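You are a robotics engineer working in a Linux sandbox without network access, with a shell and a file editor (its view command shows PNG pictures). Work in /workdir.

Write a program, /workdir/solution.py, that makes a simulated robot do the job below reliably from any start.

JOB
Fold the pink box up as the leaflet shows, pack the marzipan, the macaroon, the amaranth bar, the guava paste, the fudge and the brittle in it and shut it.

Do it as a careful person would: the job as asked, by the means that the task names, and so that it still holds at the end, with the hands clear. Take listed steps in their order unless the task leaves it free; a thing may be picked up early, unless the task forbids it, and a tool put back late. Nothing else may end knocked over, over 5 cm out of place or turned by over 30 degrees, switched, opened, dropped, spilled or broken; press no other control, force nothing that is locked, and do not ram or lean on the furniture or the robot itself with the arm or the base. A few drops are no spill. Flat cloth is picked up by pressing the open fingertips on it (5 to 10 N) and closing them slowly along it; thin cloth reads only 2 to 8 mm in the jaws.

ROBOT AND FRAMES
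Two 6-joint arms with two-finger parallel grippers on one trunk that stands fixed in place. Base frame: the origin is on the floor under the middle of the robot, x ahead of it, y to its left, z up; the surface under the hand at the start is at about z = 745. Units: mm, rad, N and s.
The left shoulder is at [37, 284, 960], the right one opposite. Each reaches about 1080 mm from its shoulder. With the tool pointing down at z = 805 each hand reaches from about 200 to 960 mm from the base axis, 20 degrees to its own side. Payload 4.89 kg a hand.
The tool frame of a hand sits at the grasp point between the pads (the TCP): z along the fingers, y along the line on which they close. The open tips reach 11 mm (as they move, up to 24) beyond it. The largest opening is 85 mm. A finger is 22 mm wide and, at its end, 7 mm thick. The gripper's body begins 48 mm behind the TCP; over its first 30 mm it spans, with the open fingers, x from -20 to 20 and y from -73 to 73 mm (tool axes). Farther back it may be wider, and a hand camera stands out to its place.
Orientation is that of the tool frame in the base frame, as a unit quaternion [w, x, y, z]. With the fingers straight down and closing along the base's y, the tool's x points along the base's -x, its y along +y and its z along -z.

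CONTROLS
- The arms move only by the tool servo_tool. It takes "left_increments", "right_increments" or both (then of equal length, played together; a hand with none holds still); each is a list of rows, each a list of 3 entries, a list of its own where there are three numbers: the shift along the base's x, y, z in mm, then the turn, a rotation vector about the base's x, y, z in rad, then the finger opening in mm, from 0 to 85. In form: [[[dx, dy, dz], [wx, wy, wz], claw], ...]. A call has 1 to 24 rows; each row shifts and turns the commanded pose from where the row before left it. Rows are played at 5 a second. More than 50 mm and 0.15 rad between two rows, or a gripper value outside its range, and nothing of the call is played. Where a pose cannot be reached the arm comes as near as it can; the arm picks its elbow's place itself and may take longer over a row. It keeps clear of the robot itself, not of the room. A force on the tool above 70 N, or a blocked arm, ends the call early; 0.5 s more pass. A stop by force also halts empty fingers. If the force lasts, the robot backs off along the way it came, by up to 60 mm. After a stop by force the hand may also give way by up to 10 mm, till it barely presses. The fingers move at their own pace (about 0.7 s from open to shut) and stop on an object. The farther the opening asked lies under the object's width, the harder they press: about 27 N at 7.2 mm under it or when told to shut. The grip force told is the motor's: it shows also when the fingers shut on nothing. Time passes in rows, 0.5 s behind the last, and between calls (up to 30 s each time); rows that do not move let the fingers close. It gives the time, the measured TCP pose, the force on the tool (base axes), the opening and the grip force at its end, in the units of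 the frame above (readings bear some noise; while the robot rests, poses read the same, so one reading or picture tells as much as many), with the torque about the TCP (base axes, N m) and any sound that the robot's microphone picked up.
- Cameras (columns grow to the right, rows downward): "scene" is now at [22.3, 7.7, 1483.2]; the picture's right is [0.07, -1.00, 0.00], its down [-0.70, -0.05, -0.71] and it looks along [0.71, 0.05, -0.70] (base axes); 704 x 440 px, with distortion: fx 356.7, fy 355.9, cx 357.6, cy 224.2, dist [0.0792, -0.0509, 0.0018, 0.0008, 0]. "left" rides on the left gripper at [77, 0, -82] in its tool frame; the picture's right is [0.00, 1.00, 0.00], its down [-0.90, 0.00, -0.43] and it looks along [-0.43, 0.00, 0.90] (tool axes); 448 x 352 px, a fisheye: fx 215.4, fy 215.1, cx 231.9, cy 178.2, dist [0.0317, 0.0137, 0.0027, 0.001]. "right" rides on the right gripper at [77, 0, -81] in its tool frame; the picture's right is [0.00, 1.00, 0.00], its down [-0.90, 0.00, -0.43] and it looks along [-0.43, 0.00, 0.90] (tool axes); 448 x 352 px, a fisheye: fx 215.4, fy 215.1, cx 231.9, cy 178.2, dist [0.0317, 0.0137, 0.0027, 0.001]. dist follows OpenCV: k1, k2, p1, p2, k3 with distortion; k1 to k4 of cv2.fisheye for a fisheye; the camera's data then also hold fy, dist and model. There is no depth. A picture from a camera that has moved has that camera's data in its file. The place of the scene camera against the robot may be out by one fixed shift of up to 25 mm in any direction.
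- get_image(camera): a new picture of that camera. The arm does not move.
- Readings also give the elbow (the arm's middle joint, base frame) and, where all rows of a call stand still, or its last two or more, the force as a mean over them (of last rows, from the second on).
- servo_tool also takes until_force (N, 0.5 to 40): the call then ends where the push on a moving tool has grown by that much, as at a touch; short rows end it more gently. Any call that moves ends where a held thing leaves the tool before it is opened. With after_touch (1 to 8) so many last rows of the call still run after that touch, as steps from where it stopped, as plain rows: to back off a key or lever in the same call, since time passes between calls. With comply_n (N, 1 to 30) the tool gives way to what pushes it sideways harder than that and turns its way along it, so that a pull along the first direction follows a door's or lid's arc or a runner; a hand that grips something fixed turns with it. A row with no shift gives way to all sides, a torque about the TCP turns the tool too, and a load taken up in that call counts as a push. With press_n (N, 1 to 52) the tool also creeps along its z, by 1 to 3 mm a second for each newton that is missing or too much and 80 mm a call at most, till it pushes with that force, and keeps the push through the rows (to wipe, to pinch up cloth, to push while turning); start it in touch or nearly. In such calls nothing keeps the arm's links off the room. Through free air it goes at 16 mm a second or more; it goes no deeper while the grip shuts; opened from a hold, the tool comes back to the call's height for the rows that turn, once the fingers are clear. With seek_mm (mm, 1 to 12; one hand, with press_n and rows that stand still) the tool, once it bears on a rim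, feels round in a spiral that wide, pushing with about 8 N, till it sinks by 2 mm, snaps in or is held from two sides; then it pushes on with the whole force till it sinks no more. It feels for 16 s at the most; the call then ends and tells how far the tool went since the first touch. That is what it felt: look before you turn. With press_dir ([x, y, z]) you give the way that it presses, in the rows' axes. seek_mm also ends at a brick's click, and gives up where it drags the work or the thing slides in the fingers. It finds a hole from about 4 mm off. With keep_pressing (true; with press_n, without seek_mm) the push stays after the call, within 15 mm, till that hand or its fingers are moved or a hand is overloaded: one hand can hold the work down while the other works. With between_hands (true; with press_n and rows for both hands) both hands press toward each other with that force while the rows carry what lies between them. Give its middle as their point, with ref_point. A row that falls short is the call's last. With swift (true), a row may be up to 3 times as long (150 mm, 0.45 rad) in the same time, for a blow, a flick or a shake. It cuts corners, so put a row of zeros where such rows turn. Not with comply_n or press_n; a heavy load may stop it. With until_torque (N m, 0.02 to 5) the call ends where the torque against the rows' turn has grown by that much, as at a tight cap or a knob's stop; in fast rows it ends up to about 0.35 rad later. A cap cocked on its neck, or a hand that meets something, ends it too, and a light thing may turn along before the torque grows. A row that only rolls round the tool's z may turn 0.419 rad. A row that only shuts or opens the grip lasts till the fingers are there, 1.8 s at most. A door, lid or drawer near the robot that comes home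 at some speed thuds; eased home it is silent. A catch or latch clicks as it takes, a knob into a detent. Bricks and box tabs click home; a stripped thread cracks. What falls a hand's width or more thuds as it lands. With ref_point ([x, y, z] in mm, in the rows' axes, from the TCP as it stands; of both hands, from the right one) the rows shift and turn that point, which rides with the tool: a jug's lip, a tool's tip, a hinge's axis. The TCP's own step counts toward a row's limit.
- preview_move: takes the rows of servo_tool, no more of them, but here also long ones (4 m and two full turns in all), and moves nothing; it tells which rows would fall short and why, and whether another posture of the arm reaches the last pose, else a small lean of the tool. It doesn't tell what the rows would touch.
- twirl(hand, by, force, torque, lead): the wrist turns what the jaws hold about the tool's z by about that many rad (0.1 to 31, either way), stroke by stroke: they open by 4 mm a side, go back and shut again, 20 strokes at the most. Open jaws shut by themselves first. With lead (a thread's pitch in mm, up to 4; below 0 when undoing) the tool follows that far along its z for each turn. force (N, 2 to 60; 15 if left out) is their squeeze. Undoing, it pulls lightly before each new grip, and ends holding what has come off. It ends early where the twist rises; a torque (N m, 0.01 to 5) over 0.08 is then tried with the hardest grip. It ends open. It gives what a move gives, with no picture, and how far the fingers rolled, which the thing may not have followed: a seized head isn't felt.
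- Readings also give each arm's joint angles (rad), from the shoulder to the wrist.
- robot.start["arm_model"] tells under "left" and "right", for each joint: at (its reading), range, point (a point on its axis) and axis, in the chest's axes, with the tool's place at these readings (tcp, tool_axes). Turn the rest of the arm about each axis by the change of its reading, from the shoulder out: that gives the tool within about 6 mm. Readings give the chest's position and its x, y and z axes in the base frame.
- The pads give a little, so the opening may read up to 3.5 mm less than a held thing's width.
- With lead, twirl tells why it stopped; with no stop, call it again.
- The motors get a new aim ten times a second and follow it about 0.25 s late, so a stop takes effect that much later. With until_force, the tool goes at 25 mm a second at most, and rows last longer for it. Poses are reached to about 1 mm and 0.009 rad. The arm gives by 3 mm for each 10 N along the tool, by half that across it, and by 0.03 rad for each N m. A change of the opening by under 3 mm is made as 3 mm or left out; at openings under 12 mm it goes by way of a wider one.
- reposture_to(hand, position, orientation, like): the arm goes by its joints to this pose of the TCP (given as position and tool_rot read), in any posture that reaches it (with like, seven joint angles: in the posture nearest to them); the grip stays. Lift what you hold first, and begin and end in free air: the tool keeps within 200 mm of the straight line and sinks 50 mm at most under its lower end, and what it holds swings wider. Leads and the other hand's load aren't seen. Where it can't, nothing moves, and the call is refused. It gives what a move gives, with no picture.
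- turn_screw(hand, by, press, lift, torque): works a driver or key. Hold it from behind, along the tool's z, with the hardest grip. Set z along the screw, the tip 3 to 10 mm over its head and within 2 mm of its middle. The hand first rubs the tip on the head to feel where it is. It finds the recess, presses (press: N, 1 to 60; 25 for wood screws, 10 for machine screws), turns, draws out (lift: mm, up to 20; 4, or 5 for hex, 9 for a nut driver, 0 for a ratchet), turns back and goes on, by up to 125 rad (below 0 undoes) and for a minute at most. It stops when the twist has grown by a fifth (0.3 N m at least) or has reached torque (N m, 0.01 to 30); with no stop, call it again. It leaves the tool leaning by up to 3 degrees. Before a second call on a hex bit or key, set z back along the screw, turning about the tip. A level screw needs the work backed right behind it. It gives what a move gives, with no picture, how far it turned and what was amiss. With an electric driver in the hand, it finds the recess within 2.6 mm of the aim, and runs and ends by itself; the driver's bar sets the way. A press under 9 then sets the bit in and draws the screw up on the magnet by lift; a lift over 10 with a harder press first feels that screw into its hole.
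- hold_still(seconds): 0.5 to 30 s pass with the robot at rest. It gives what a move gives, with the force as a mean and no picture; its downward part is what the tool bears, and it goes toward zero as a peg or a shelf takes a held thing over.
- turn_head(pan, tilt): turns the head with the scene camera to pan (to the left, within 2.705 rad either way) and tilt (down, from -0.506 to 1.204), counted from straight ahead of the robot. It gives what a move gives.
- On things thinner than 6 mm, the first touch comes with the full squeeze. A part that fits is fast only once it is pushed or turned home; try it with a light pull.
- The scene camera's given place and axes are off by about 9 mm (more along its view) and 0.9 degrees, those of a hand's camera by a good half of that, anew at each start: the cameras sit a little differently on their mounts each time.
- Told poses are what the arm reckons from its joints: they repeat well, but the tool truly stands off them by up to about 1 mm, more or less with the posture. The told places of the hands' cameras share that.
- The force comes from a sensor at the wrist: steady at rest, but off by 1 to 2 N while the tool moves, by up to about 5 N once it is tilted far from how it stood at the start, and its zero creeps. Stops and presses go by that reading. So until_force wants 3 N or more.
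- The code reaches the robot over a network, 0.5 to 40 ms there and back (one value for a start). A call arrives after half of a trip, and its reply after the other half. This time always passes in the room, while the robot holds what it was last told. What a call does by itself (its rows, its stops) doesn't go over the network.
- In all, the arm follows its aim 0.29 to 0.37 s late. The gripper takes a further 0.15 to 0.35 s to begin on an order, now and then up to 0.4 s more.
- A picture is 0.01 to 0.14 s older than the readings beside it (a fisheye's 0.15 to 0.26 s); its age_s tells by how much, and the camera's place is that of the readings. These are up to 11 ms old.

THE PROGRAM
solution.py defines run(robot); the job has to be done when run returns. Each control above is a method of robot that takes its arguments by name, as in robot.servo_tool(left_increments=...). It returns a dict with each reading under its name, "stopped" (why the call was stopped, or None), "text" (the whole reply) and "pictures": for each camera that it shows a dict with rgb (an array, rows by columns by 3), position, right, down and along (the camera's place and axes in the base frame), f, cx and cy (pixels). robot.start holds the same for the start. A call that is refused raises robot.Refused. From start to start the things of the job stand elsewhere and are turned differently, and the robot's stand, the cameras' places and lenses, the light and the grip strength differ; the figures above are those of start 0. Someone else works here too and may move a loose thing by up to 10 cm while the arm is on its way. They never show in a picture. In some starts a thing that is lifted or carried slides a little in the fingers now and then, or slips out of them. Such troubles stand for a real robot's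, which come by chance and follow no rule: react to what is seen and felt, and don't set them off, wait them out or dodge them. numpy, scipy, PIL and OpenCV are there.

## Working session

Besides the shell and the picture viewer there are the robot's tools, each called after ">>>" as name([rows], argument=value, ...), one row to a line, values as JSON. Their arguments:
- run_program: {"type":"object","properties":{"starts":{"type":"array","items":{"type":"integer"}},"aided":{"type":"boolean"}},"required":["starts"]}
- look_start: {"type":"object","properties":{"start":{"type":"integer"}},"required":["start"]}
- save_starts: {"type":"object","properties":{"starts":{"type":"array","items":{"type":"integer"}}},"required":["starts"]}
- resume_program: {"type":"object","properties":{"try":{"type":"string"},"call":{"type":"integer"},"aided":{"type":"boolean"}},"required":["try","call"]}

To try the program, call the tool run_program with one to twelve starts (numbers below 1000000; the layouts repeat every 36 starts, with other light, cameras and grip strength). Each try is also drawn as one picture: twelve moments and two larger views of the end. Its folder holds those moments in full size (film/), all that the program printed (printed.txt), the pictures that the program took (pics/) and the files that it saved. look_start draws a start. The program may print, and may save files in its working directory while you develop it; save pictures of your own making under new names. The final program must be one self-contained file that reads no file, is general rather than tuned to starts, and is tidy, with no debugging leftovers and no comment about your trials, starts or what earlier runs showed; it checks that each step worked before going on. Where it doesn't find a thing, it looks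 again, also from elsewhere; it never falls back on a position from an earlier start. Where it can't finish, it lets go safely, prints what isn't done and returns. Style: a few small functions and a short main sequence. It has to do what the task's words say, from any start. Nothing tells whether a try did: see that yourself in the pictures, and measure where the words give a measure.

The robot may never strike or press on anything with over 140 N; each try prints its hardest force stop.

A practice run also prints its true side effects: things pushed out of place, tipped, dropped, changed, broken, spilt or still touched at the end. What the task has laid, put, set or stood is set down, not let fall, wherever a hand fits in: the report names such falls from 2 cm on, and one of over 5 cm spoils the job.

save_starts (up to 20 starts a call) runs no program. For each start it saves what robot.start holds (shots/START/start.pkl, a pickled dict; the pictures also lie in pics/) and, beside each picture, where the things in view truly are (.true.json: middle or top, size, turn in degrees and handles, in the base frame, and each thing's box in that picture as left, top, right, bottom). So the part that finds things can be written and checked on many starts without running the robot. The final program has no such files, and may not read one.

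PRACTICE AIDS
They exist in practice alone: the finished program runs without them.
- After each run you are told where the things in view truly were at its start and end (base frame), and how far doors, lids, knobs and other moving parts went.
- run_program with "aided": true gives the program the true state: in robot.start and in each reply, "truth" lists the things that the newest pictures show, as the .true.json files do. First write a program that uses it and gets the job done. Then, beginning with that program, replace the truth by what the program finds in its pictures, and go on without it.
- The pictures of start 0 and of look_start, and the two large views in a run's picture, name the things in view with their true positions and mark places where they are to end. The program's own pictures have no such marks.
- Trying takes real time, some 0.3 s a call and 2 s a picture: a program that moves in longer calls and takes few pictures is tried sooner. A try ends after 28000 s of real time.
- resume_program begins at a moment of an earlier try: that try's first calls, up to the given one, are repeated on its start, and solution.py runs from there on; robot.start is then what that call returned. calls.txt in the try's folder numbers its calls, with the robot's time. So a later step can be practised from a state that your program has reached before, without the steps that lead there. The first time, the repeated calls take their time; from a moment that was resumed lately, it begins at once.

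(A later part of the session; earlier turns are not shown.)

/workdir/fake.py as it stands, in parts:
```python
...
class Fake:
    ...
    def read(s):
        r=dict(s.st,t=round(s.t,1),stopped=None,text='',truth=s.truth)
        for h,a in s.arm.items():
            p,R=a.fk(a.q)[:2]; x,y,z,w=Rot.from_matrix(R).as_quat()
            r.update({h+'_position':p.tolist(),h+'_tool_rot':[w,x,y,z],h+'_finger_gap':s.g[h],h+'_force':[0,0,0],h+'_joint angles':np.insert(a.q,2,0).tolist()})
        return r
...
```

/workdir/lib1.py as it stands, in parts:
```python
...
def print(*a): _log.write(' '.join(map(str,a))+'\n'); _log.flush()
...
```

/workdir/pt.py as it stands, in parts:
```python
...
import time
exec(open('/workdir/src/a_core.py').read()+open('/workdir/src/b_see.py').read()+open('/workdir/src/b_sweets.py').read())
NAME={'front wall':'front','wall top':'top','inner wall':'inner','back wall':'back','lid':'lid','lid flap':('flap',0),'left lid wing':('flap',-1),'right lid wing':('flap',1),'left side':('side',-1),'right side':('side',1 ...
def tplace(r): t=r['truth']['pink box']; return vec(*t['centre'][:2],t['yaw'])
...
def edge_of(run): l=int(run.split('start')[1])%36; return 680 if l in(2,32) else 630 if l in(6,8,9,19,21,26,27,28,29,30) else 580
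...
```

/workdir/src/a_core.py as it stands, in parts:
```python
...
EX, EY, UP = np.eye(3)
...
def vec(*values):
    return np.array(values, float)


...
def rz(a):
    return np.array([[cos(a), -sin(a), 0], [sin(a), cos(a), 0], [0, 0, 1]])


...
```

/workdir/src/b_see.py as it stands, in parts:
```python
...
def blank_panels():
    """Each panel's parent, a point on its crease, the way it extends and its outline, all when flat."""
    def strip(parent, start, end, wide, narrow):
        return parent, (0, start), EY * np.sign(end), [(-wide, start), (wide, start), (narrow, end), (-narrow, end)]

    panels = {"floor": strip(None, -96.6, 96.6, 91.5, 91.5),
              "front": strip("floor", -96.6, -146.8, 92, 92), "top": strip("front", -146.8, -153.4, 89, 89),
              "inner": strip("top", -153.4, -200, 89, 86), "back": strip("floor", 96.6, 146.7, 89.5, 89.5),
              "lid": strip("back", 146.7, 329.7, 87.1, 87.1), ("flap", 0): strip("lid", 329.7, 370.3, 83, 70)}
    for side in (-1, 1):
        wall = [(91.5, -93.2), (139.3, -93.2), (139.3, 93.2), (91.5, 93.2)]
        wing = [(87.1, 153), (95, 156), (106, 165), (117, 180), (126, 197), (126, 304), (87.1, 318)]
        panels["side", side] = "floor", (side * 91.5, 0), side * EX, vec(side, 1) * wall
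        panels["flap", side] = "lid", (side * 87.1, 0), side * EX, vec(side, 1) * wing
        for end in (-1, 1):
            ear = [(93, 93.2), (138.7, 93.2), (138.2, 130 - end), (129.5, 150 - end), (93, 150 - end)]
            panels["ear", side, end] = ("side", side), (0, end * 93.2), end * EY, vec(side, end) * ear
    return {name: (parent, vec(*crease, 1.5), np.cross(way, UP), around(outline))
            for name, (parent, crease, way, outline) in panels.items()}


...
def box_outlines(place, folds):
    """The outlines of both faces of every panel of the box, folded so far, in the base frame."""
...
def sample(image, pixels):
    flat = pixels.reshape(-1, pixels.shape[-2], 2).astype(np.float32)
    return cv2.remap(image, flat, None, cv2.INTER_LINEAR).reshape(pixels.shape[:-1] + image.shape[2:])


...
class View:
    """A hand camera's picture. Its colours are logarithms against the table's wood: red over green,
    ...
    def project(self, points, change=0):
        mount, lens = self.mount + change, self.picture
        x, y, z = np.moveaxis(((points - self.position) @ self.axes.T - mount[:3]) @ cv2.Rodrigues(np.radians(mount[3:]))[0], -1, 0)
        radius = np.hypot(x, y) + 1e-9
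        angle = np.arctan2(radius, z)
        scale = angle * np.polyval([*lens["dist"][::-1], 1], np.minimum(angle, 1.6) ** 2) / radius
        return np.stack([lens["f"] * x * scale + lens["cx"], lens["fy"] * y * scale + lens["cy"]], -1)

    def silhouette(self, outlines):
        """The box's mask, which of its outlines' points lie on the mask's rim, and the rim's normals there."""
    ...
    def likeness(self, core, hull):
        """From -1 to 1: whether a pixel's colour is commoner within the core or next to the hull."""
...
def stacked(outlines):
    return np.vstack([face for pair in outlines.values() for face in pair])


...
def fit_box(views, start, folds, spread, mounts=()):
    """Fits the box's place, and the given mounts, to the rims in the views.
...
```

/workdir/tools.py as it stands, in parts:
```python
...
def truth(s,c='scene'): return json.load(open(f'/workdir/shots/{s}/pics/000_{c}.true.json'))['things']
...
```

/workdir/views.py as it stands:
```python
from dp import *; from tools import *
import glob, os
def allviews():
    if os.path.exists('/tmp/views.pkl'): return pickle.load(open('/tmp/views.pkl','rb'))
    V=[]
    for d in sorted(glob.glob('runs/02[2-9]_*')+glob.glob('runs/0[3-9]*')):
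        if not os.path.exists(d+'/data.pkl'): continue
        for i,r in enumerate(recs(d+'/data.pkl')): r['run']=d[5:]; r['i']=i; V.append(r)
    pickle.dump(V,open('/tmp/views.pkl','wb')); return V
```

View /workdir/t.png

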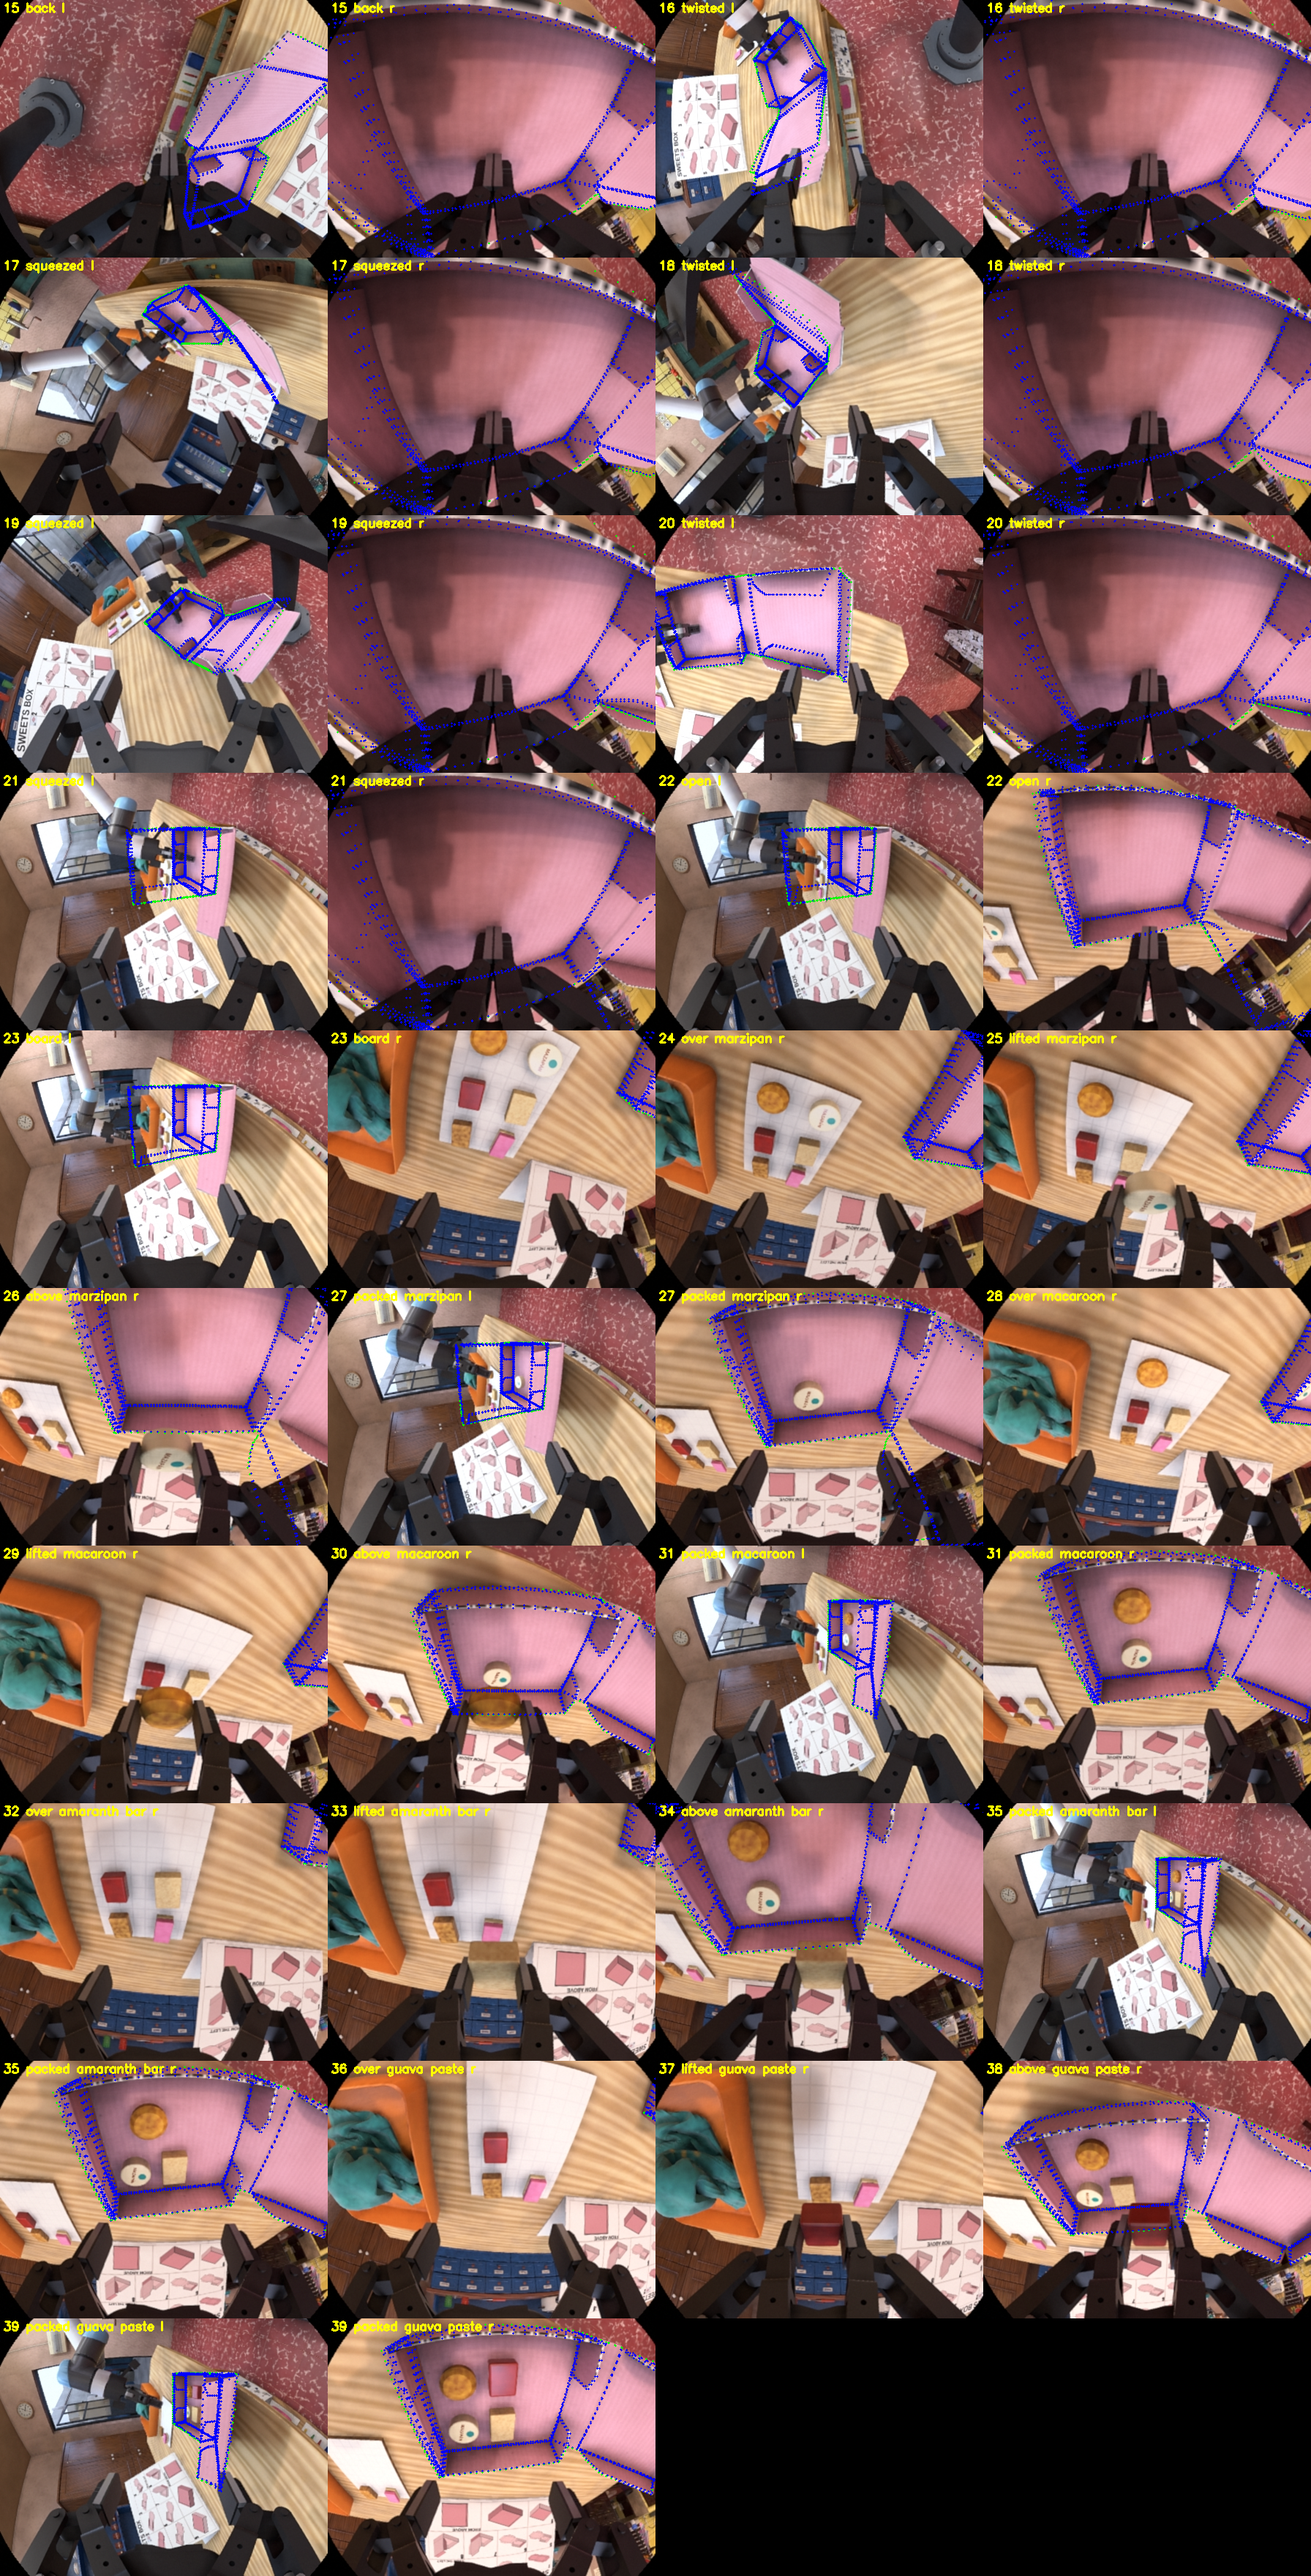

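```bash
cd /workdir && for r in 022_start5 022_start28 022_start0 023_start0 023_start65 023_start93; do echo == $r; awk '/front rolled/{p=1} p{print} /LOOK held/&&p{exit}' runs/$r/log.txt | sed -E 's/ (lbe|rbe|lfe|rfe)=[0-9-]+//g' | cut -c1-170; done; sed -n '/^def lock_front/,/^def fold_front/p' src/old_c_job_022.txt
```

```text
== 022_start5
[146.2] LOOK front rolled |l [-92 35 16] F[-2 -1 18] g3 |r [7 -146 133] F[0 0 0] g85 box 705 305 y-21 fw=50 iw=20 ls=90 wt=54 
[149.7] wall up |r [7 -84 66] F[-1 -2 -2] g71 box 706 306 y-20 fw=84 iw=20 ls=90 wt=49 
   STOPPED stopped in row 14 (right hand): the held thing left the tool; the commanded pose is now th
[154.3] fold 148 |r [7 -83 21] F[1 0 3] g29 box 706 306 y-20 fw=88 iw=49 ls=90 wt=97 
[156.8] gap 14 |r [6 -90 26] F[-3 5 -5] g17 box 706 304 y-21 z751 t3 fw=89 iw=85 ls=92 wt=81 
[158.5] gap 10.5 |r [6 -92 26] F[-3 6 -4] g14 box 706 304 y-21 z751 t3 fw=89 iw=98 ls=92 wt=74 
[160.5] clamped |r [7 -94 26] F[-3 1 -3] g10 box 706 304 y-21 z750 t2 fw=90 iw=110 ls=92 wt=70 
[162.2] slid |r [8 -94 22] F[0 1 4] g10 box 706 304 y-21 fw=90 iw=110 ls=90 wt=70 
[163.7] slid |r [8 -93 22] F[-1 -2 13] g10 box 706 304 y-21 fw=90 iw=110 ls=90 wt=70 
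[165.2] slid |r [8 -93 21] F[-3 -6 23] g10 box 706 304 y-21 fw=90 iw=108 ls=90 wt=72 
[167.7] opened |r [8 -94 28] F[0 0 0] g19 box 706 304 y-21 fw=90 iw=104 ls=90 wt=75 
[169.7] clamped |r [7 -94 27] F[-1 2 0] g10 box 706 304 y-21 fw=90 iw=104 ls=90 wt=76 
[171.4] slid |r [7 -93 27] F[-4 -4 12] g10 box 706 304 y-21 fw=90 iw=104 ls=90 wt=76 
[172.9] slid |r [7 -93 27] F[-3 -5 23] g10 box 706 304 y-21 fw=90 iw=104 ls=90 wt=76 
[174.4] slid |r [7 -93 27] F[-4 -8 33] g10 box 706 304 y-21 fw=90 iw=103 ls=90 wt=77 
[177.1] opened |r [8 -93 28] F[0 0 0] g19 box 706 304 y-21 fw=90 iw=101 ls=90 wt=78 
[179.1] clamped |r [8 -94 28] F[0 0 2] g10 box 706 305 y-21 fw=90 iw=102 ls=90 wt=78 
[180.8] slid |r [8 -93 28] F[0 -3 16] g10 box 706 305 y-21 fw=90 iw=102 ls=90 wt=78 
[182.3] slid |r [8 -93 28] F[-1 -5 26] g10 box 706 305 y-21 fw=90 iw=102 ls=90 wt=78 
   NOTE ['heard: click, click']
[183.8] slid |r [8 -93 28] F[-2 -8 35] g10 box 706 305 y-21 fw=90 iw=100 ls=90 wt=80 
[186.3] opened |r [8 -93 27] F[0 0 0] g19 box 706 305 y-21 fw=90 iw=99 ls=90 wt=80 
[188.6] LOOK front locked |l [-92 34 15] F[1 0 16] g3 |r [7 -75 132] F[0 0 0] g85 box 706 305 y-21 fw=90 iw=99 ls=90 rs=89 wt=80 
goal [691.         210.49975694  20.        ]
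[202.2] carried |r [8 -93 21] F[0 0 0] g10 box 692 211 y20 fw=90 iw=100 ls=90 rs=89 wt=80 
[204.5] LOOK turned |l [31 296 170] F[0 -1 0] g85 |r [7 -92 111] F[0 0 0] g30 box 692 210 y20 fw=90 iw=99 ls=90 rs=89 wt=80 
[208.9] hold |r [12 -20 6] F[-4 2 32] g0 box 692 210 y20 fw=90 iw=89 ls=90 rs=89 wt=90 
[208.9] LOOK held |l [30 296 170] F[0 -1 1] g85 |r [12 -20 6] F[-4 2 32] g0 box 692 210 y20 fw=90 iw=89 ls=90 rs=89 wt=90 
== 022_start28
[147.9] LOOK front rolled |l [-92 34 15] F[-3 1 18] g3 |r [7 -146 133] F[-1 0 -1] g85 box 773 253 y-3 fw=50 iw=19 ls=90 wt=54 
[151.3] wall up |r [7 -82 67] F[-2 -3 -2] g71 box 774 254 y-2 fw=87 iw=19 ls=90 wt=48 
   STOPPED stopped in row 14 (right hand): the held thing left the tool; the commanded pose is now th
[155.9] fold 148 |r [7 -82 21] F[-2 2 3] g30 box 774 254 y-2 fw=90 iw=49 ls=90 wt=97 
[158.4] gap 14 |r [6 -89 25] F[-3 7 -5] g20 box 774 252 y-3 z751 t3 fw=89 iw=73 ls=92 wt=89 
[160.1] gap 10.5 |r [6 -91 26] F[-2 6 -4] g18 box 774 252 y-3 z751 t3 fw=89 iw=85 ls=92 wt=82 
[162.7] clamped |r [7 -94 27] F[-3 1 -2] g10 box 774 252 y-3 z751 t3 fw=90 iw=109 ls=92 wt=70 
[164.4] slid |r [8 -94 23] F[0 1 4] g9 box 775 252 y-3 z747 t1 fw=90 iw=110 ls=90 wt=70 
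[165.9] slid |r [8 -94 22] F[-2 -3 14] g9 box 775 252 y-3 fw=90 iw=110 ls=89 wt=70 
[167.3] slid |r [8 -94 22] F[-5 -5 22] g9 box 775 252 y-3 fw=90 iw=109 ls=89 wt=71 
[169.9] opened |r [8 -93 28] F[0 1 0] g19 box 775 252 y-3 fw=90 iw=104 ls=89 wt=75 
[171.9] clamped |r [8 -94 28] F[0 -2 0] g10 box 775 252 y-3 fw=90 iw=104 ls=89 wt=76 
[173.7] slid |r [8 -94 28] F[-5 -4 14] g10 box 775 252 y-3 fw=90 iw=104 ls=89 wt=76 
[175.1] slid |r [8 -93 28] F[-4 -4 23] g10 box 775 252 y-3 fw=90 iw=104 ls=89 wt=76 
   NOTE ['heard: click, click']
[176.6] slid |r [8 -93 28] F[-7 -6 31] g10 box 775 252 y-3 fw=90 iw=100 ls=89 wt=80 
[179.1] opened |r [8 -93 28] F[0 1 0] g20 box 775 252 y-3 fw=90 iw=99 ls=89 wt=80 
[181.5] LOOK front locked |l [-92 35 15] F[1 -2 17] g3 |r [6 -73 132] F[0 0 0] g85 box 775 252 y-3 fw=90 iw=99 ls=89 rs=89 wt=80 
goal [746.   170.    25.94]
[193.5] carried |r [8 -94 22] F[0 0 -1] g10 box 747 170 y26 fw=90 iw=100 ls=89 rs=89 wt=80 
[195.8] LOOK turned |l [3 267 170] F[-1 1 2] g85 |r [8 -93 111] F[0 0 0] g30 box 747 169 y26 fw=90 iw=99 ls=89 rs=89 wt=80 
[200.2] hold |r [12 -22 6] F[-5 0 30] g0 box 747 169 y26 fw=90 iw=89 ls=89 rs=89 wt=90 
[200.2] LOOK held |l [3 267 171] F[-1 1 2] g85 |r [12 -22 6] F[-5 0 30] g0 box 747 169 y26 fw=90 iw=89 ls=89 rs=89 wt=90 
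== 022_start0
[150.2] LOOK front rolled |l [-92 34 15] F[-3 0 18] g3 |r [6 -148 133] F[2 2 0] g85 box 707 210 y-12 fw=49 iw=54 ls=90 rs=79 wt=22 
[153.6] wall up |r [7 -84 67] F[3 1 0] g71 box 707 210 y-11 fw=85 iw=54 ls=90 rs=79 wt=22 
[158.2] fold 148 |r [8 -83 26] F[2 1 12] g32 box 708 210 y-11 fw=89 iw=107 ls=90 rs=84 wt=34 
[161.4] gap 14 |r [6 -92 26] F[-2 1 -3] g15 box 707 209 y-12 z750 t2 fw=90 iw=120 ls=92 rs=87 wt=48 
[163.1] gap 10.5 |r [6 -93 27] F[-1 3 -3] g12 box 707 209 y-12 z750 t2 fw=90 iw=123 ls=92 rs=87 wt=50 
[165.2] clamped |r [6 -94 26] F[-1 2 -2] g9 box 707 209 y-12 z750 t2 fw=91 iw=122 ls=92 rs=88 wt=57 
[166.9] slid |r [7 -95 24] F[-2 -1 6] g9 box 707 209 y-12 z748 t1 fw=90 iw=121 ls=92 rs=88 wt=59 
[168.5] slid |r [8 -94 22] F[-2 -2 14] g9 box 707 209 y-12 fw=90 iw=120 ls=92 rs=88 wt=59 
[170.0] slid |r [8 -94 22] F[-5 -5 24] g9 box 707 209 y-12 fw=90 iw=120 ls=91 rs=88 wt=59 
[172.5] opened |r [7 -94 27] F[0 3 -2] g20 box 707 209 y-12 z748 t1 fw=90 iw=116 ls=91 rs=88 wt=52 
[174.6] clamped |r [7 -95 26] F[-1 2 -1] g9 box 707 209 y-12 z748 t1 fw=91 iw=121 ls=91 rs=88 wt=58 
[176.3] slid |r [7 -95 24] F[-1 -1 8] g9 box 707 209 y-12 fw=90 iw=120 ls=91 rs=88 wt=59 
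[177.8] slid |r [7 -95 24] F[-5 -4 20] g9 box 707 209 y-12 fw=90 iw=120 ls=91 rs=88 wt=59 
[179.3] slid |r [7 -94 24] F[-7 -7 28] g9 box 707 209 y-12 fw=90 iw=120 ls=91 rs=88 wt=60 
[181.8] opened |r [7 -93 26] F[0 3 -2] g20 box 707 209 y-12 z748 t1 fw=90 iw=115 ls=90 rs=88 wt=52 
[183.9] clamped |r [7 -95 26] F[-2 0 0] g9 box 707 209 y-12 z748 t1 fw=91 iw=121 ls=90 rs=88 wt=58 
[185.6] slid |r [7 -95 25] F[-3 -2 9] g9 box 708 209 y-12 fw=90 iw=120 ls=90 rs=88 wt=59 
[187.1] slid |r [8 -94 25] F[-3 -4 19] g9 box 708 209 y-12 fw=90 iw=120 ls=90 rs=88 wt=59 
[188.6] slid |r [8 -94 24] F[-6 -7 29] g9 box 708 209 y-12 fw=90 iw=120 ls=90 rs=88 wt=60 
[191.1] opened |r [7 -94 26] F[0 3 -1] g20 box 708 209 y-12 z748 t1 fw=90 iw=115 ls=90 rs=88 wt=52 
[193.5] LOOK front locked |l [-92 35 15] F[0 0 17] g3 |r [6 -75 132] F[0 -1 0] g85 box 708 209 y-12 fw=52 iw=72 ls=90 wt=34 
goal [689. 170.  20.]
[205.6] carried |r [7 -94 22] F[0 1 2] g0 box 728 182 y-5 fw=23 iw=94 ls=78 rs=77 wt=78 
[207.9] LOOK turned |l [-155 209 170] F[-1 -1 -2] g85 |r [2 -84 111] F[0 1 -1] g30 box 732 168 y-4 fw=30 iw=64 ls=78 rs=77 wt=54 
[212.5] hold |r [11 -21 6] F[-4 -3 32] g0 box 732 168 y-4 fw=25 iw=69 ls=78 rs=77 wt=54 
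[212.5] LOOK held |l [-156 208 170] F[-1 -1 -1] g85 |r [11 -21 6] F[-4 -3 32] g0 box 732 168 y-4 fw=25 iw=69 ls=78 rs=77 wt=54 
== 023_start0
[174.0] LOOK front rolled |l [-92 33 15] F[-1 1 17] g3 |r [-45 -147 133] F[2 2 0] g85 box 689 213 y-15 fw=51 iw=32 ls=90 wt=42 
[177.3] wall up |r [-44 -83 67] F[3 1 0] g71 box 689 213 y-15 fw=89 iw=32 ls=90 wt=39 
[180.8] fold 148 |r [-44 -84 20] F[2 0 1] g31 box 689 213 y-14 fw=88 iw=61 ls=90 wt=86 
[183.9] gap 10.5 |r [-44 -92 24] F[-3 3 -1] g14 box 689 213 y-15 fw=89 iw=98 ls=90 wt=74 
[192.3] pressed |l [56 -87 50] F[-2 5 25] g0 |r [-44 -93 23] F[2 -1 0] g14 box 689 213 y-14 fw=89 iw=99 ls=88 rs=88 wt=73 
[194.5] clamped |l [57 -86 49] F[-4 6 29] g0 |r [-43 -93 24] F[2 -1 0] g14 box 689 213 y-14 fw=89 iw=100 ls=88 rs=88 wt=72 
[196.0] slid |l [57 -86 49] F[-2 7 29] g0 |r [-43 -93 24] F[1 -5 14] g13 box 690 212 y-14 fw=89 iw=100 ls=88 rs=88 wt=72 
[198.1] opened |l [55 -89 23] F[1 1 0] g0 |r [-44 -93 23] F[0 -1 -2] g16 box 698 204 y-21 z747 t1 fw=89 iw=99 ls=88 rs=88 wt=73 
[200.5] pressed |l [55 -89 9] F[-8 1 36] g0 |r [-44 -93 21] F[3 -2 -6] g17 box 699 202 y-22 fw=89 iw=99 ls=88 rs=88 wt=73 
[202.8] clamped |l [56 -89 9] F[-9 1 43] g0 |r [-44 -95 22] F[2 -4 -4] g12 box 699 202 y-22 fw=90 iw=110 ls=88 rs=88 wt=70 
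[204.3] slid |l [56 -89 9] F[-8 1 42] g0 |r [-44 -95 22] F[-1 -9 11] g12 box 699 202 y-22 fw=90 iw=110 ls=88 rs=88 wt=70 
[206.4] opened |l [56 -89 9] F[-8 1 42] g0 |r [-44 -94 22] F[0 -4 -3] g15 box 700 202 y-22 fw=90 iw=108 ls=88 rs=88 wt=70 
[208.1] pressed |l [56 -89 8] F[-12 0 52] g0 |r [-44 -93 23] F[1 -3 -3] g15 box 700 202 y-22 fw=90 iw=108 ls=88 rs=88 wt=70 
[210.2] clamped |l [56 -89 8] F[-11 0 52] g0 |r [-44 -95 23] F[1 -3 0] g12 box 700 202 y-22 fw=90 iw=111 ls=88 rs=88 wt=69 
[211.7] slid |l [56 -89 8] F[-10 1 51] g0 |r [-44 -95 23] F[-1 -9 13] g12 box 700 202 y-22 fw=90 iw=110 ls=88 rs=88 wt=70 
[213.8] opened |l [57 -89 8] F[-11 1 52] g0 |r [-44 -93 23] F[0 -3 -2] g15 box 700 202 y-22 fw=90 iw=109 ls=88 rs=88 wt=70 
[221.3] LOOK front locked |l [15 55 130] F[1 0 -2] g85 |r [-48 -65 131] F[0 -1 0] g85 box 695 197 y-20 fw=52 iw=64 ls=81 wt=46 
goal [689. 170.  20.]
[228.3] carried |r [7 -93 22] F[2 0 2] g3 box 670 226 y20 iw=54 ls=80 rs=80 wt=36 
[230.9] LOOK turned |l [-5 179 170] F[0 0 -1] g85 |r [6 -149 111] F[1 0 0] g30 box 671 223 y20 fw=16 iw=54 wt=37 
== 023_start65
[175.2] LOOK front rolled |l [-92 33 15] F[-2 1 18] g3 |r [-43 -146 132] F[0 0 -1] g85 box 743 199 y-13 fw=51 iw=31 ls=90 wt=44 
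[178.6] wall up |r [-43 -81 66] F[0 -4 -1] g71 box 743 199 y-13 fw=90 iw=30 ls=90 wt=40 
[182.1] fold 148 |r [-42 -82 19] F[1 -2 2] g30 box 744 200 y-12 fw=90 iw=58 ls=90 wt=90 
   ASTRAY right [ 0.4  2.1 -3.5]
[186.2] gap 10.5 |r [-42 -91 21] F[-1 2 -1] g15 box 744 199 y-12 z750 t2 fw=89 iw=98 ls=92 wt=74 
[194.6] pressed |l [57 -87 51] F[-4 5 25] g0 |r [-42 -92 21] F[1 -2 0] g14 box 743 198 y-13 z748 t1 fw=89 iw=101 ls=91 rs=88 wt=72 
[196.3] clamped |l [58 -86 51] F[-1 6 29] g0 |r [-42 -94 23] F[0 -2 -5] g10 box 742 197 y-12 z749 t2 fw=90 iw=109 ls=90 rs=88 wt=70 
[197.8] slid |l [57 -86 49] F[-5 8 28] g0 |r [-42 -94 20] F[-3 -3 0] g9 box 744 198 y-13 z748 t1 fw=90 iw=108 ls=90 rs=88 wt=72 
   NOTE ['heard: click, click']
[201.4] opened |l [56 -90 24] F[0 0 1] g0 |r [-42 -94 26] F[0 0 -1] g14 box 752 190 y-18 fw=89 iw=88 ls=89 rs=89 wt=91 
[203.1] pressed |l [56 -90 9] F[-11 -2 34] g0 |r [-43 -94 27] F[0 0 0] g14 box 752 190 y-18 fw=89 iw=88 ls=89 rs=89 wt=91 
   ASTRAY left [  0.4   0.  -64.3]
[210.7] LOOK front locked |l [14 48 131] F[1 0 0] g85 |r [-47 -73 135] F[0 -1 0] g85 box 752 190 y-18 fw=89 iw=88 ls=89 rs=89 wt=91 
goal [741.   170.    25.39]
[217.9] carried |r [7 -95 24] F[0 0 0] g10 box 741 167 y25 fw=90 iw=90 ls=89 rs=89 wt=90 
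[220.4] LOOK turned |l [12 228 170] F[-1 -2 0] g85 |r [9 -92 114] F[0 0 -1] g30 box 741 167 y25 fw=89 iw=91 ls=89 rs=89 wt=89 
== 023_start93
[197.2] LOOK front rolled |l [-92 34 15] F[-2 -1 17] g3 |r [-43 -145 133] F[-1 0 0] g85 box 745 319 y-13 fw=51 iw=16 ls=90 wt=54 
[200.6] wall up |r [-43 -82 66] F[-2 -2 -2] g71 box 745 319 y-13 fw=89 iw=16 ls=90 wt=54 
[204.0] fold 148 |r [-41 -83 21] F[0 -3 3] g29 box 746 321 y-12 fw=90 iw=46 ls=90 wt=99 
[207.1] gap 10.5 |r [-43 -90 22] F[-2 4 0] g19 box 745 319 y-13 z747 t1 fw=89 iw=77 ls=90 wt=87 
[215.5] pressed |l [56 -86 48] F[-6 5 24] g0 |r [-42 -92 22] F[0 -2 1] g17 box 745 318 y-12 fw=89 iw=84 ls=89 wt=82 
[217.2] clamped |l [57 -85 47] F[-6 7 29] g0 |r [-42 -92 22] F[0 -2 1] g17 box 745 318 y-12 fw=89 iw=85 ls=89 wt=82 
[218.6] slid |l [57 -86 47] F[-5 7 30] g0 |r [-42 -92 22] F[-1 -5 10] g17 box 745 318 y-13 fw=89 iw=85 ls=89 wt=82 
[220.7] opened |l [57 -86 47] F[-5 7 30] g0 |r [-42 -92 22] F[2 -1 1] g17 box 745 318 y-13 fw=89 iw=85 ls=89 wt=82 
[222.4] pressed |l [56 -83 38] F[-2 4 3] g0 |r [-43 -93 23] F[-2 -5 1] g17 box 747 316 y-14 fw=89 iw=85 ls=89 wt=82 
[225.4] clamped |l [55 -88 12] F[-3 4 2] g0 |r [-42 -94 23] F[0 -5 1] g10 box 753 314 y-17 fw=90 iw=109 ls=88 wt=71 
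[226.8] slid |l [55 -88 12] F[-2 4 1] g0 |r [-42 -94 23] F[-2 -8 13] g10 box 753 314 y-17 fw=90 iw=109 ls=88 wt=71 
[230.0] opened |l [55 -90 11] F[-3 -1 0] g0 |r [-42 -92 23] F[-1 0 0] g14 box 757 311 y-20 fw=90 iw=102 ls=88 wt=77 
[231.6] pressed |l [55 -90 9] F[-18 -6 50] g0 |r [-43 -93 25] F[0 1 0] g14 box 757 311 y-20 fw=90 iw=102 ls=89 wt=77 
[233.7] clamped |l [55 -90 9] F[-18 -7 53] g0 |r [-43 -93 25] F[1 5 1] g12 box 757 311 y-20 fw=90 iw=103 ls=89 wt=78 
[235.3] slid |l [56 -90 9] F[-16 -7 51] g0 |r [-43 -93 25] F[-2 1 12] g12 box 757 311 y-20 fw=90 iw=102 ls=89 wt=78 
[238.3] opened |l [56 -89 8] F[-16 -7 52] g0 |r [-42 -92 24] F[-1 0 1] g14 box 757 311 y-20 fw=90 iw=101 ls=89 wt=78 
   ASTRAY left [ -0.2   0.5 -72.9]
[246.8] LOOK front locked |l [10 46 130] F[-1 -1 0] g85 |r [-47 -76 131] F[0 0 1] g85 box 758 311 y-20 fw=90 iw=100 ls=89 wt=79 
goal [741.         228.30078547  25.39      ]
[255.3] carried |r [8 -93 22] F[0 0 1] g10 box 741 228 y25 fw=90 iw=102 ls=89 wt=79 
[257.5] LOOK turned |l [51 279 169] F[0 0 1] g85 |r [9 -94 112] F[0 1 0] g30 box 741 228 y25 fw=90 iw=100 ls=89 wt=79 
def lock_front(arms):
    """Folds the inner wall down between the fingers and drives its tabs into the floor."""
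    def fold(a):
        z = np.interp(a, [40, 90], [36, 14])
        reach = vec(1 + 6.6 * min(1, a / 90) + 38 * sin(a) - 1.5 * cos(a), 51.7 + 38 * cos(a) + 1.5 * sin(a) - z)
        return front_pose(-1, z, heading(reach), np.linalg.norm(reach))

    arms.go(RIGHT, *[front_pose(*p) for p in ((-85, 85, 30, 85), (-56, 26, 30, 85), (-25, 26, 30, 85), (-10, 32, 30, 85),
                                              (-1, 36, 30, 85), (-1, 36, 60, 85), (-1, 36, 60, 70))], STAY, STAY)
    show(arms, 'wall up', RIGHT)  #dev
    arms.go(RIGHT, *[fold(a) for a in (40, 55, 70, 80, 90)], STAY, *[fold(a) for a in (100, 110, 120, 130, 140, 148)], STAY, STAY)
    show(arms, 'fold 148', RIGHT)  #dev
    arms.go(RIGHT, *[front_pose(-1.5, *p) for p in ((18, 4, 26), (21, 0, 22), (24, 0, 18), (26, 0, 14))], *[STAY] * 4)
    show(arms, 'gap 14', RIGHT)  #dev
    arms.go(RIGHT, front_pose(-1.5, 26, 0, 10.5), *[STAY] * 4)
    show(arms, 'gap 10.5', RIGHT)  #dev
    for _ in range(3):
        arms.go(RIGHT, front_pose(3.3, 26, 0, 0), *[STAY] * 4)
        show(arms, 'clamped', RIGHT)  #dev
        for z in (18, 12, 6):
            arms.go(RIGHT, front_pose(3.3, z, 0, 0), STAY, STAY, step=3)
            show(arms, 'slid', RIGHT)  #dev
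        arms.go(RIGHT, front_pose(3.3, 18, 0, 0), front_pose(-6, 18, 0, 19), *[STAY] * 4, front_pose(-6, 26, 0, 19))
        show(arms, 'opened', RIGHT)  #dev
        if arms.clicks >= 2:
            break


def fold_front(arms, eyes):
```

```bash
cd /workdir && grep -H -A1 "\] edge" runs/02[23]_*/log.txt | grep -v "^--" | sed -E 's/ (lbe|rbe|lfe|rfe)=[0-9-]+//g; s/runs.//; s/.log.txt//' | cut -c1-130; grep -H "\] hold" runs/023_*/log.txt | cut -c1-90;  sed -n '/LOOK held/,/LOOK side/p' runs/023_start200/log.txt | cut -c1-200; cat runs/023_start200/calls.txt | sed -n 20,34p | cut -c1-200; ls runs/023_start200; python - <<'E'
from tools import *
print(sorted({(t['name'],t['foot_top_z'][0]) for s in range(36) for t in truth(s) if 'foot_top_z' in t and t['name'] in('pink box','sweets board')}))
print({t['name'] for s in range(36) for t in truth(s)})
E
```

```text
022_start0:[51.7] edge [139.   11.6   1.2] |l [109 12 4] F[14 1 -1] g62 box 702 209 y-12 ls=80 rs=2 
022_start0-[53.6] peeled |l [91 12 40] F[10 2 3] g62 box 701 209 y-12 ls=80 rs=50 
022_start16:[49.5] edge [138.1  12.    2.1] |l [108 12 5] F[16 1 0] g62 box 723 307 y-24 rs=3 
022_start16-[51.3] peeled |l [90 12 41] F[10 1 4] g61 box 722 307 y-24 rs=50 
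022_start2:[49.8] edge [117.7  12.3  70.4] |l [88 12 73] F[0 0 1] g60 box 825 222 y-1 ls=77 
022_start2-   ASTRAY left [-21.5   0.3  -1. ]
022_start28:[51.0] edge [138.1  12.5   1. ] |l [108 12 4] F[14 1 -1] g62 box 771 251 y-3 ls=77 
022_start28-[52.9] peeled |l [91 12 40] F[10 2 3] g62 box 770 251 y-3 ls=77 rs=48 
022_start29:[51.0] edge [139.1  11.7   1.4] |l [109 12 4] F[15 -1 -1] g62 box 797 214 y-3 rs=2 
022_start29-[52.9] peeled |l [88 11 37] F[0 0 0] g60 box 797 214 y-3 rs=18 
022_start5:[51.5] edge [138.7  13.    0.9] |l [109 13 4] F[14 2 0] g62 box 701 304 y-21 ls=79 rs=2 
022_start5-[53.4] peeled |l [91 12 40] F[10 1 3] g62 box 701 304 y-21 ls=79 rs=47 
023_start0:[73.5] edge [139.1  11.9   1.5] |l [109 12 4] F[15 0 0] g62 box 682 212 y-15 ls=80 rs=2 
023_start0-[75.4] peeled |l [92 12 40] F[10 1 2] g62 box 682 212 y-15 ls=80 rs=49 
023_start160:[79.5] edge [138.7  12.3   1.2] |l [109 12 4] F[15 3 0] g62 box 679 299 y-15 ls=81 rs=2 
023_start160-[81.4] peeled |l [92 12 39] F[11 4 4] g61 box 679 299 y-15 ls=81 rs=49 
023_start200:[63.7] edge [137.   12.1   0.7] |l [107 12 3] F[12 3 0] g62 box 691 342 y-18 ls=52 
023_start200-[65.6] peeled |l [89 11 39] F[10 3 3] g62 box 690 342 y-18 ls=52 rs=46 
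023_start65:[72.7] edge [139.5  10.5   2.5] |l [110 10 5] F[14 0 0] g62 box 737 196 y-14 ls=80 rs=3 
023_start65-[74.6] peeled |l [91 11 40] F[11 1 3] g62 box 737 197 y-14 ls=80 rs=50 
023_start93:[97.8] edge [125.9   9.9   2.3] |l [96 10 5] F[2 0 2] g61 box 739 317 y-14 ls=80 
023_start93-   ASTRAY left [-12.2   3.6   1.1]
runs/023_start0/log.txt:[50.7] hold |r [-1 -46 9] F[-5 -2 34] g0 box 681 211 y-15 
runs/023_start0/log.txt:[114.4] hold |l [0 35 6] F[-8 -3 29] g0 box 684 211 y-15 lbe=84 ls
runs/023_start110/log.txt:[89.9] hold |r [-2 -46 9] F[-9 -5 33] g0 box 823 216 y-4 
runs/023_start160/log.txt:[57.1] hold |r [0 -47 9] F[-5 -7 35] g0 box 679 298 y-15 
runs/023_start160/log.txt:[121.6] hold |l [-1 35 7] F[-8 -4 30] g0 box 680 298 y-15 lbe=87
runs/023_start200/log.txt:[41.8] hold |r [0 -47 9] F[-5 -7 33] g0 box 684 342 y-16 
runs/023_start200/log.txt:[108.5] hold |l [-1 35 7] F[-7 -4 30] g0 box 688 340 y-14 ls=62 
runs/023_start65/log.txt:[49.9] hold |r [1 -45 9] F[-7 -7 34] g0 box 735 196 y-14 
runs/023_start65/log.txt:[116.2] hold |l [0 35 6] F[-8 -1 30] g0 box 738 196 y-14 lbe=87 l
runs/023_start93/log.txt:[76.0] hold |r [0 -47 8] F[-7 -6 33] g0 box 738 317 y-14 
runs/023_start93/log.txt:[140.7] hold |l [0 35 6] F[-10 -6 31] g0 box 740 317 y-14 lbe=88 
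[44.1] LOOK held |l [-51 41 130] F[0 0 1] g85 |r [0 -47 9] F[-5 -7 35] g0 box 684 342 y-16 
   ASTRAY left [-91.2  27.6 -34.6]
[49.7] over |l [-123 11 1] F[1 1 1] g30 box 684 342 y-16 
[58.5] LOOK side |l [-61 36 131] F[0 0 0] g85 |r [-3 -47 9] F[7 -1 35] g0 box 693 341 y-18 ls=52 
20 25.6 s servo_tool
21 25.7 s get_image
22 25.7 s get_image
23 29.9 s servo_tool
24 29.9 s get_image
25 30.0 s get_image
26 32.5 s servo_tool
27 32.6 s get_image
28 32.6 s get_image
29 37.4 s servo_tool
30 37.4 s get_image
31 37.4 s get_image
32 39.4 s servo_tool
33 40.5 s servo_tool
34 41.8 s servo_tool
calls.txt
data.pkl
film
film.png
log.txt
pics
printed.txt
solution.py
[('pink box', 745.0), ('sweets board', 745.0)]
{'pink box left front ear', 'pink box right back ear', 'pink box left back ear', 'pink box right lid wing', 'pink box front wall', 'pink box left lid wing', 'pink box lid', 'washing tray', 'pink box inner wall', 'macaroon', 'guava paste', 'pink box right front ear', 'fudge', 'pink box right side', 'brittle', 'pink box left side', 'pink box inside', 'pink box wall top', 'pink box lid flap', 'pink box', 'amaranth bar', 'sweets board', 'teal t-shirt', 'pink box back wall', 'marzipan'}
```

```bash
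cd /workdir && cat > c6.py <<'E'
from pt import *
# residuals (mm, outward) of the flat model at the true place, mounts fitted with the place pinned
S=[];C=[]
for run in RUNS:
    R=[r for r in V if r['run']==run and r['tag']=='calib']; M={h:np.zeros(6) for h in HANDS}
    if not R: continue
    vs=[View(r['pics'][h],M[h],edge_of(run)) for r in R for h in HANDS]
    p,q=fit_box(vs,tplace(R[0]),{},40,list(M.values())); o=box_outlines(p,{}); P=stacked(o); L=(P-vec(*p[:2],745))@rz(p[2]); row=[]
    for v in vs:
        m,rim,n=v.silhouette(o); px=v.project(P[rim]); off=np.arange(-7,8); a=sample(v.likeness(m,m),px[:,None]+n[:,None]*off[:,None])
        at=3+np.cumsum(a,1)[:,3:-3].argmax(1); near=np.take_along_axis(a,at[:,None]+np.arange(-2,4),1); ok=near[:,:2].mean(1)-near[:,-2:].mean(1)>0.7
        miss=off[at]+0.5+near[:,1:5].sum(1)/2; sc=np.linalg.norm(P[rim]-v.position,axis=1)/215
        S+=list(np.c_[L[rim][:,:2],miss*sc][ok]); row+=list(miss[ok])
    print(run,round(np.median(row),2),end='; ')
S=np.array(S); import collections; D=collections.defaultdict(list)
for x,y,m in S: D[round(y/12)*12,round(abs(x)/12)*12].append(m)
print(); print(' '.join(f'{k}:{np.median(v):.1f}' for k,v in sorted(D.items()) if len(v)>12).replace(', ',','))
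E
python c6.py
```

```text
022_start0 0.18; 022_start16 0.12; 022_start2 0.2; 022_start20 0.15; 022_start21 0.18; 022_start28 0.14; 022_start29 0.12; 022_start5 0.17; 023_start0 0.19; 023_start110 0.21; 023_start160 0.19; 023_start200 0.16; 023_start65 0.15; 023_start93 0.16; 
(-204,0):-0.4 (-204,12):-0.4 (-204,24):-0.4 (-204,36):1.6 (-204,48):2.5 (-204,60):2.5 (-204,72):-0.3 (-204,84):-2.4 (-192,84):-0.8 (-180,84):-0.8 (-168,84):-0.9 (-156,84):-1.2 (-156,96):0.6 (-156,108):0.7 (-156,120):0.5 (-156,132):-1.2 (-144,132):-0.5 (-132,132):-0.1 (-132,144):-0.2 (-120,144):0.0 (-108,144):-0.1 (-96,144):-0.2 (-84,144):0.8 (-72,144):0.8 (-60,144):0.8 (-48,144):0.9 (-36,144):0.9 (-24,144):0.9 (-12,144):0.8 (0,144):0.7 (12,144):0.6 (24,144):0.5 (36,144):0.5 (48,144):0.5 (60,144):0.4 (72,144):0.3 (84,144):0.2 (96,144):-0.2 (108,144):-0.8 (120,144):-0.5 (132,132):0.2 (132,144):-0.6 (144,84):1.4 (144,96):3.7 (144,108):3.3 (144,120):3.0 (144,132):-0.2 (156,96):-0.1 (168,108):0.3 (180,108):0.6 (180,120):0.6 (192,120):0.5 (192,132):0.2 (204,120):1.5 (204,132):1.5 (216,120):1.6 (216,132):1.6 (228,120):1.7 (228,132):1.5 (240,120):1.5 (240,132):1.6 (252,120):1.5 (252,132):1.7 (264,120):1.6 (264,132):1.7 (276,120):1.6 (276,132):2.0 (288,120):1.7 (288,132):1.7 (300,120):1.0 (300,132):0.8 (312,96):1.3 (312,108):1.3 (312,120):1.1 (324,84):-0.6 (336,84):-1.6 (348,72):-1.4 (360,72):-0.9 (372,0):-0.9 (372,12):-0.8 (372,24):-0.9 (372,36):-1.0 (372,48):-0.9 (372,60):-0.8 (372,72):-2.2
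```

```bash
cd /workdir && python - <<'E'
s=open('src/b_see.py').read()
s=s.replace('(126, 197), (126, 304), (87.1, 318)','(127.3, 198), (127.3, 304), (87.1, 319)').replace('-200, 89, 86)','-200, 88, 85)').replace('370.3, 83, 70)','369.3, 82, 69)')
s=s.replace('''        for end in (-1, 1):
            ear''','''        panels["tab", side] = "inner", (0, -200), -EY, vec(side, 1) * [(34, -200), (67, -200), (66, -203), (35, -203)]
        for end in (-1, 1):
            ear''').replace('(138.7, 93.2), (138.2, 130 - end)','(138.5, 93.2), (137.8, 130 - end)')
open('src/b_see.py','w').write(s)
E
python c6.py; python c5.py > c5.txt; python - <<'E'
import re,numpy as np
for blk in re.split(r'\n(?=\S)',open('/workdir/c5.txt').read()):
    L=blk.split('\n'); E=[list(map(float,m.group(1).split())) for l in L[1:] if (m:=re.search(r'\[([^\]]*)\] (q?0\.[6-9])',l)) and 'ev-' not in l]
    if E: print(L[0],len(E),np.mean(E,0).round(1),np.std(E,0).round(1))
E
```

```text
022_start0 0.13; 022_start16 0.09; 022_start2 0.14; 022_start20 0.12; 022_start21 0.14; 022_start28 0.13; 022_start29 0.08; 022_start5 0.12; 023_start0 0.13; 023_start110 0.17; 023_start160 0.12; 023_start200 0.14; 023_start65 0.15; 023_start93 0.12; 
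(-204,0):-0.0 (-204,12):-0.1 (-204,24):-0.1 (-204,36):-0.3 (-204,48):-0.2 (-204,60):-0.5 (-204,72):-0.5 (-204,84):-1.6 (-192,84):0.1 (-180,84):0.1 (-168,84):0.1 (-156,84):-0.5 (-156,96):0.6 (-156,108):1.1 (-156,120):1.0 (-156,132):-1.1 (-144,132):-0.3 (-132,132):0.2 (-120,132):0.4 (-120,144):0.2 (-108,144):0.0 (-96,144):-0.0 (-84,144):0.7 (-72,144):0.7 (-60,144):0.8 (-48,144):0.8 (-36,144):0.8 (-24,144):0.8 (-12,144):0.9 (0,144):0.7 (12,144):0.6 (24,144):0.6 (36,144):0.5 (48,144):0.5 (60,144):0.5 (72,144):0.4 (84,144):0.2 (96,144):-0.0 (108,144):-0.5 (120,132):-0.2 (132,132):0.0 (144,84):1.3 (144,96):3.3 (144,108):2.9 (144,120):2.7 (144,132):-0.3 (156,96):0.3 (168,108):0.6 (180,108):1.0 (180,120):0.7 (192,120):0.6 (192,132):-0.4 (204,132):0.1 (216,132):0.3 (228,132):0.4 (240,132):0.4 (252,132):0.3 (264,132):0.5 (276,132):0.4 (288,132):0.5 (300,132):-0.2 (312,96):0.6 (312,108):0.7 (312,120):0.7 (324,84):-1.0 (336,84):-0.8 (348,72):-0.2 (360,72):0.3 (372,0):-0.4 (372,12):-0.4 (372,24):-0.4 (372,36):-0.6 (372,48):-0.6 (372,60):-0.4 (372,72):-1.2
calib 14 [-0.3 -0.9 -0. ] [0.3 0.5 0.3]
held1 14 [-1.   0.4  0.1] [0.5 1.2 0.3]
side1 8 [-1.2 -0.7 -0. ] [0.5 1.4 0.2]
side2 9 [-0.9 -2.  -0.2] [0.8 0.5 0.3]
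back ears1 7 [-0.3 -1.6 -0.2] [1.6 0.9 0.4]
swapped1 11 [-1.   0.5 -0.2] [0.5 0.5 0.3]
front ears1 6 [-0.4  1.6  0. ] [0.3 1.2 0.3]
front raised1 7 [-0.1 -0.7  0.4] [1.2 4.7 0.4]
front rolled1 6 [0.1 0.5 0.8] [1.6 1.2 0.3]
front locked1 3 [-1.5  1.6 -0.3] [0.7 0.5 0.1]
turned1 6 [1.  1.  0.1] [2.2 0.9 0.5]
held2 4 [2.1 1.9 0.4] [0.6 1.3 0.2]
back1 2 [-7.4 -0.6  1.4] [1.7 0.3 0.2]
twisted1 1 [ 0.2 -1.3  0. ] [0. 0. 0.]
squeezed1 1 [ 1.5 -0.6 -0.3] [0. 0. 0.]
twisted2 2 [-1.4 -5.6  0.6] [0.8 4.4 0.8]
squeezed2 2 [-1.2 -5.   0. ] [1.2 1.6 0.6]
twisted3 1 [-1.6  1.8  0.3] [0. 0. 0.]
squeezed3 1 [-1.6 -2.5 -0.1] [0. 0. 0.]
open1 1 [-2.4 -1.8  0. ] [0. 0. 0.]
packed1 2 [1.1 3.7 0.3] [0.1 0.1 0. ]
packed2 2 [0.8 3.4 0.2] [0.4 0.4 0. ]
packed3 2 [-0.5  3.   0.2] [1.8 0.8 0.2]
packed4 2 [-1.   2.8  0. ] [1.4 0.5 0. ]
packed5 2 [0.  3.2 0.2] [0. 0. 0.]
packed6 1 [0.5 3.5 0.2] [0. 0. 0.]
```

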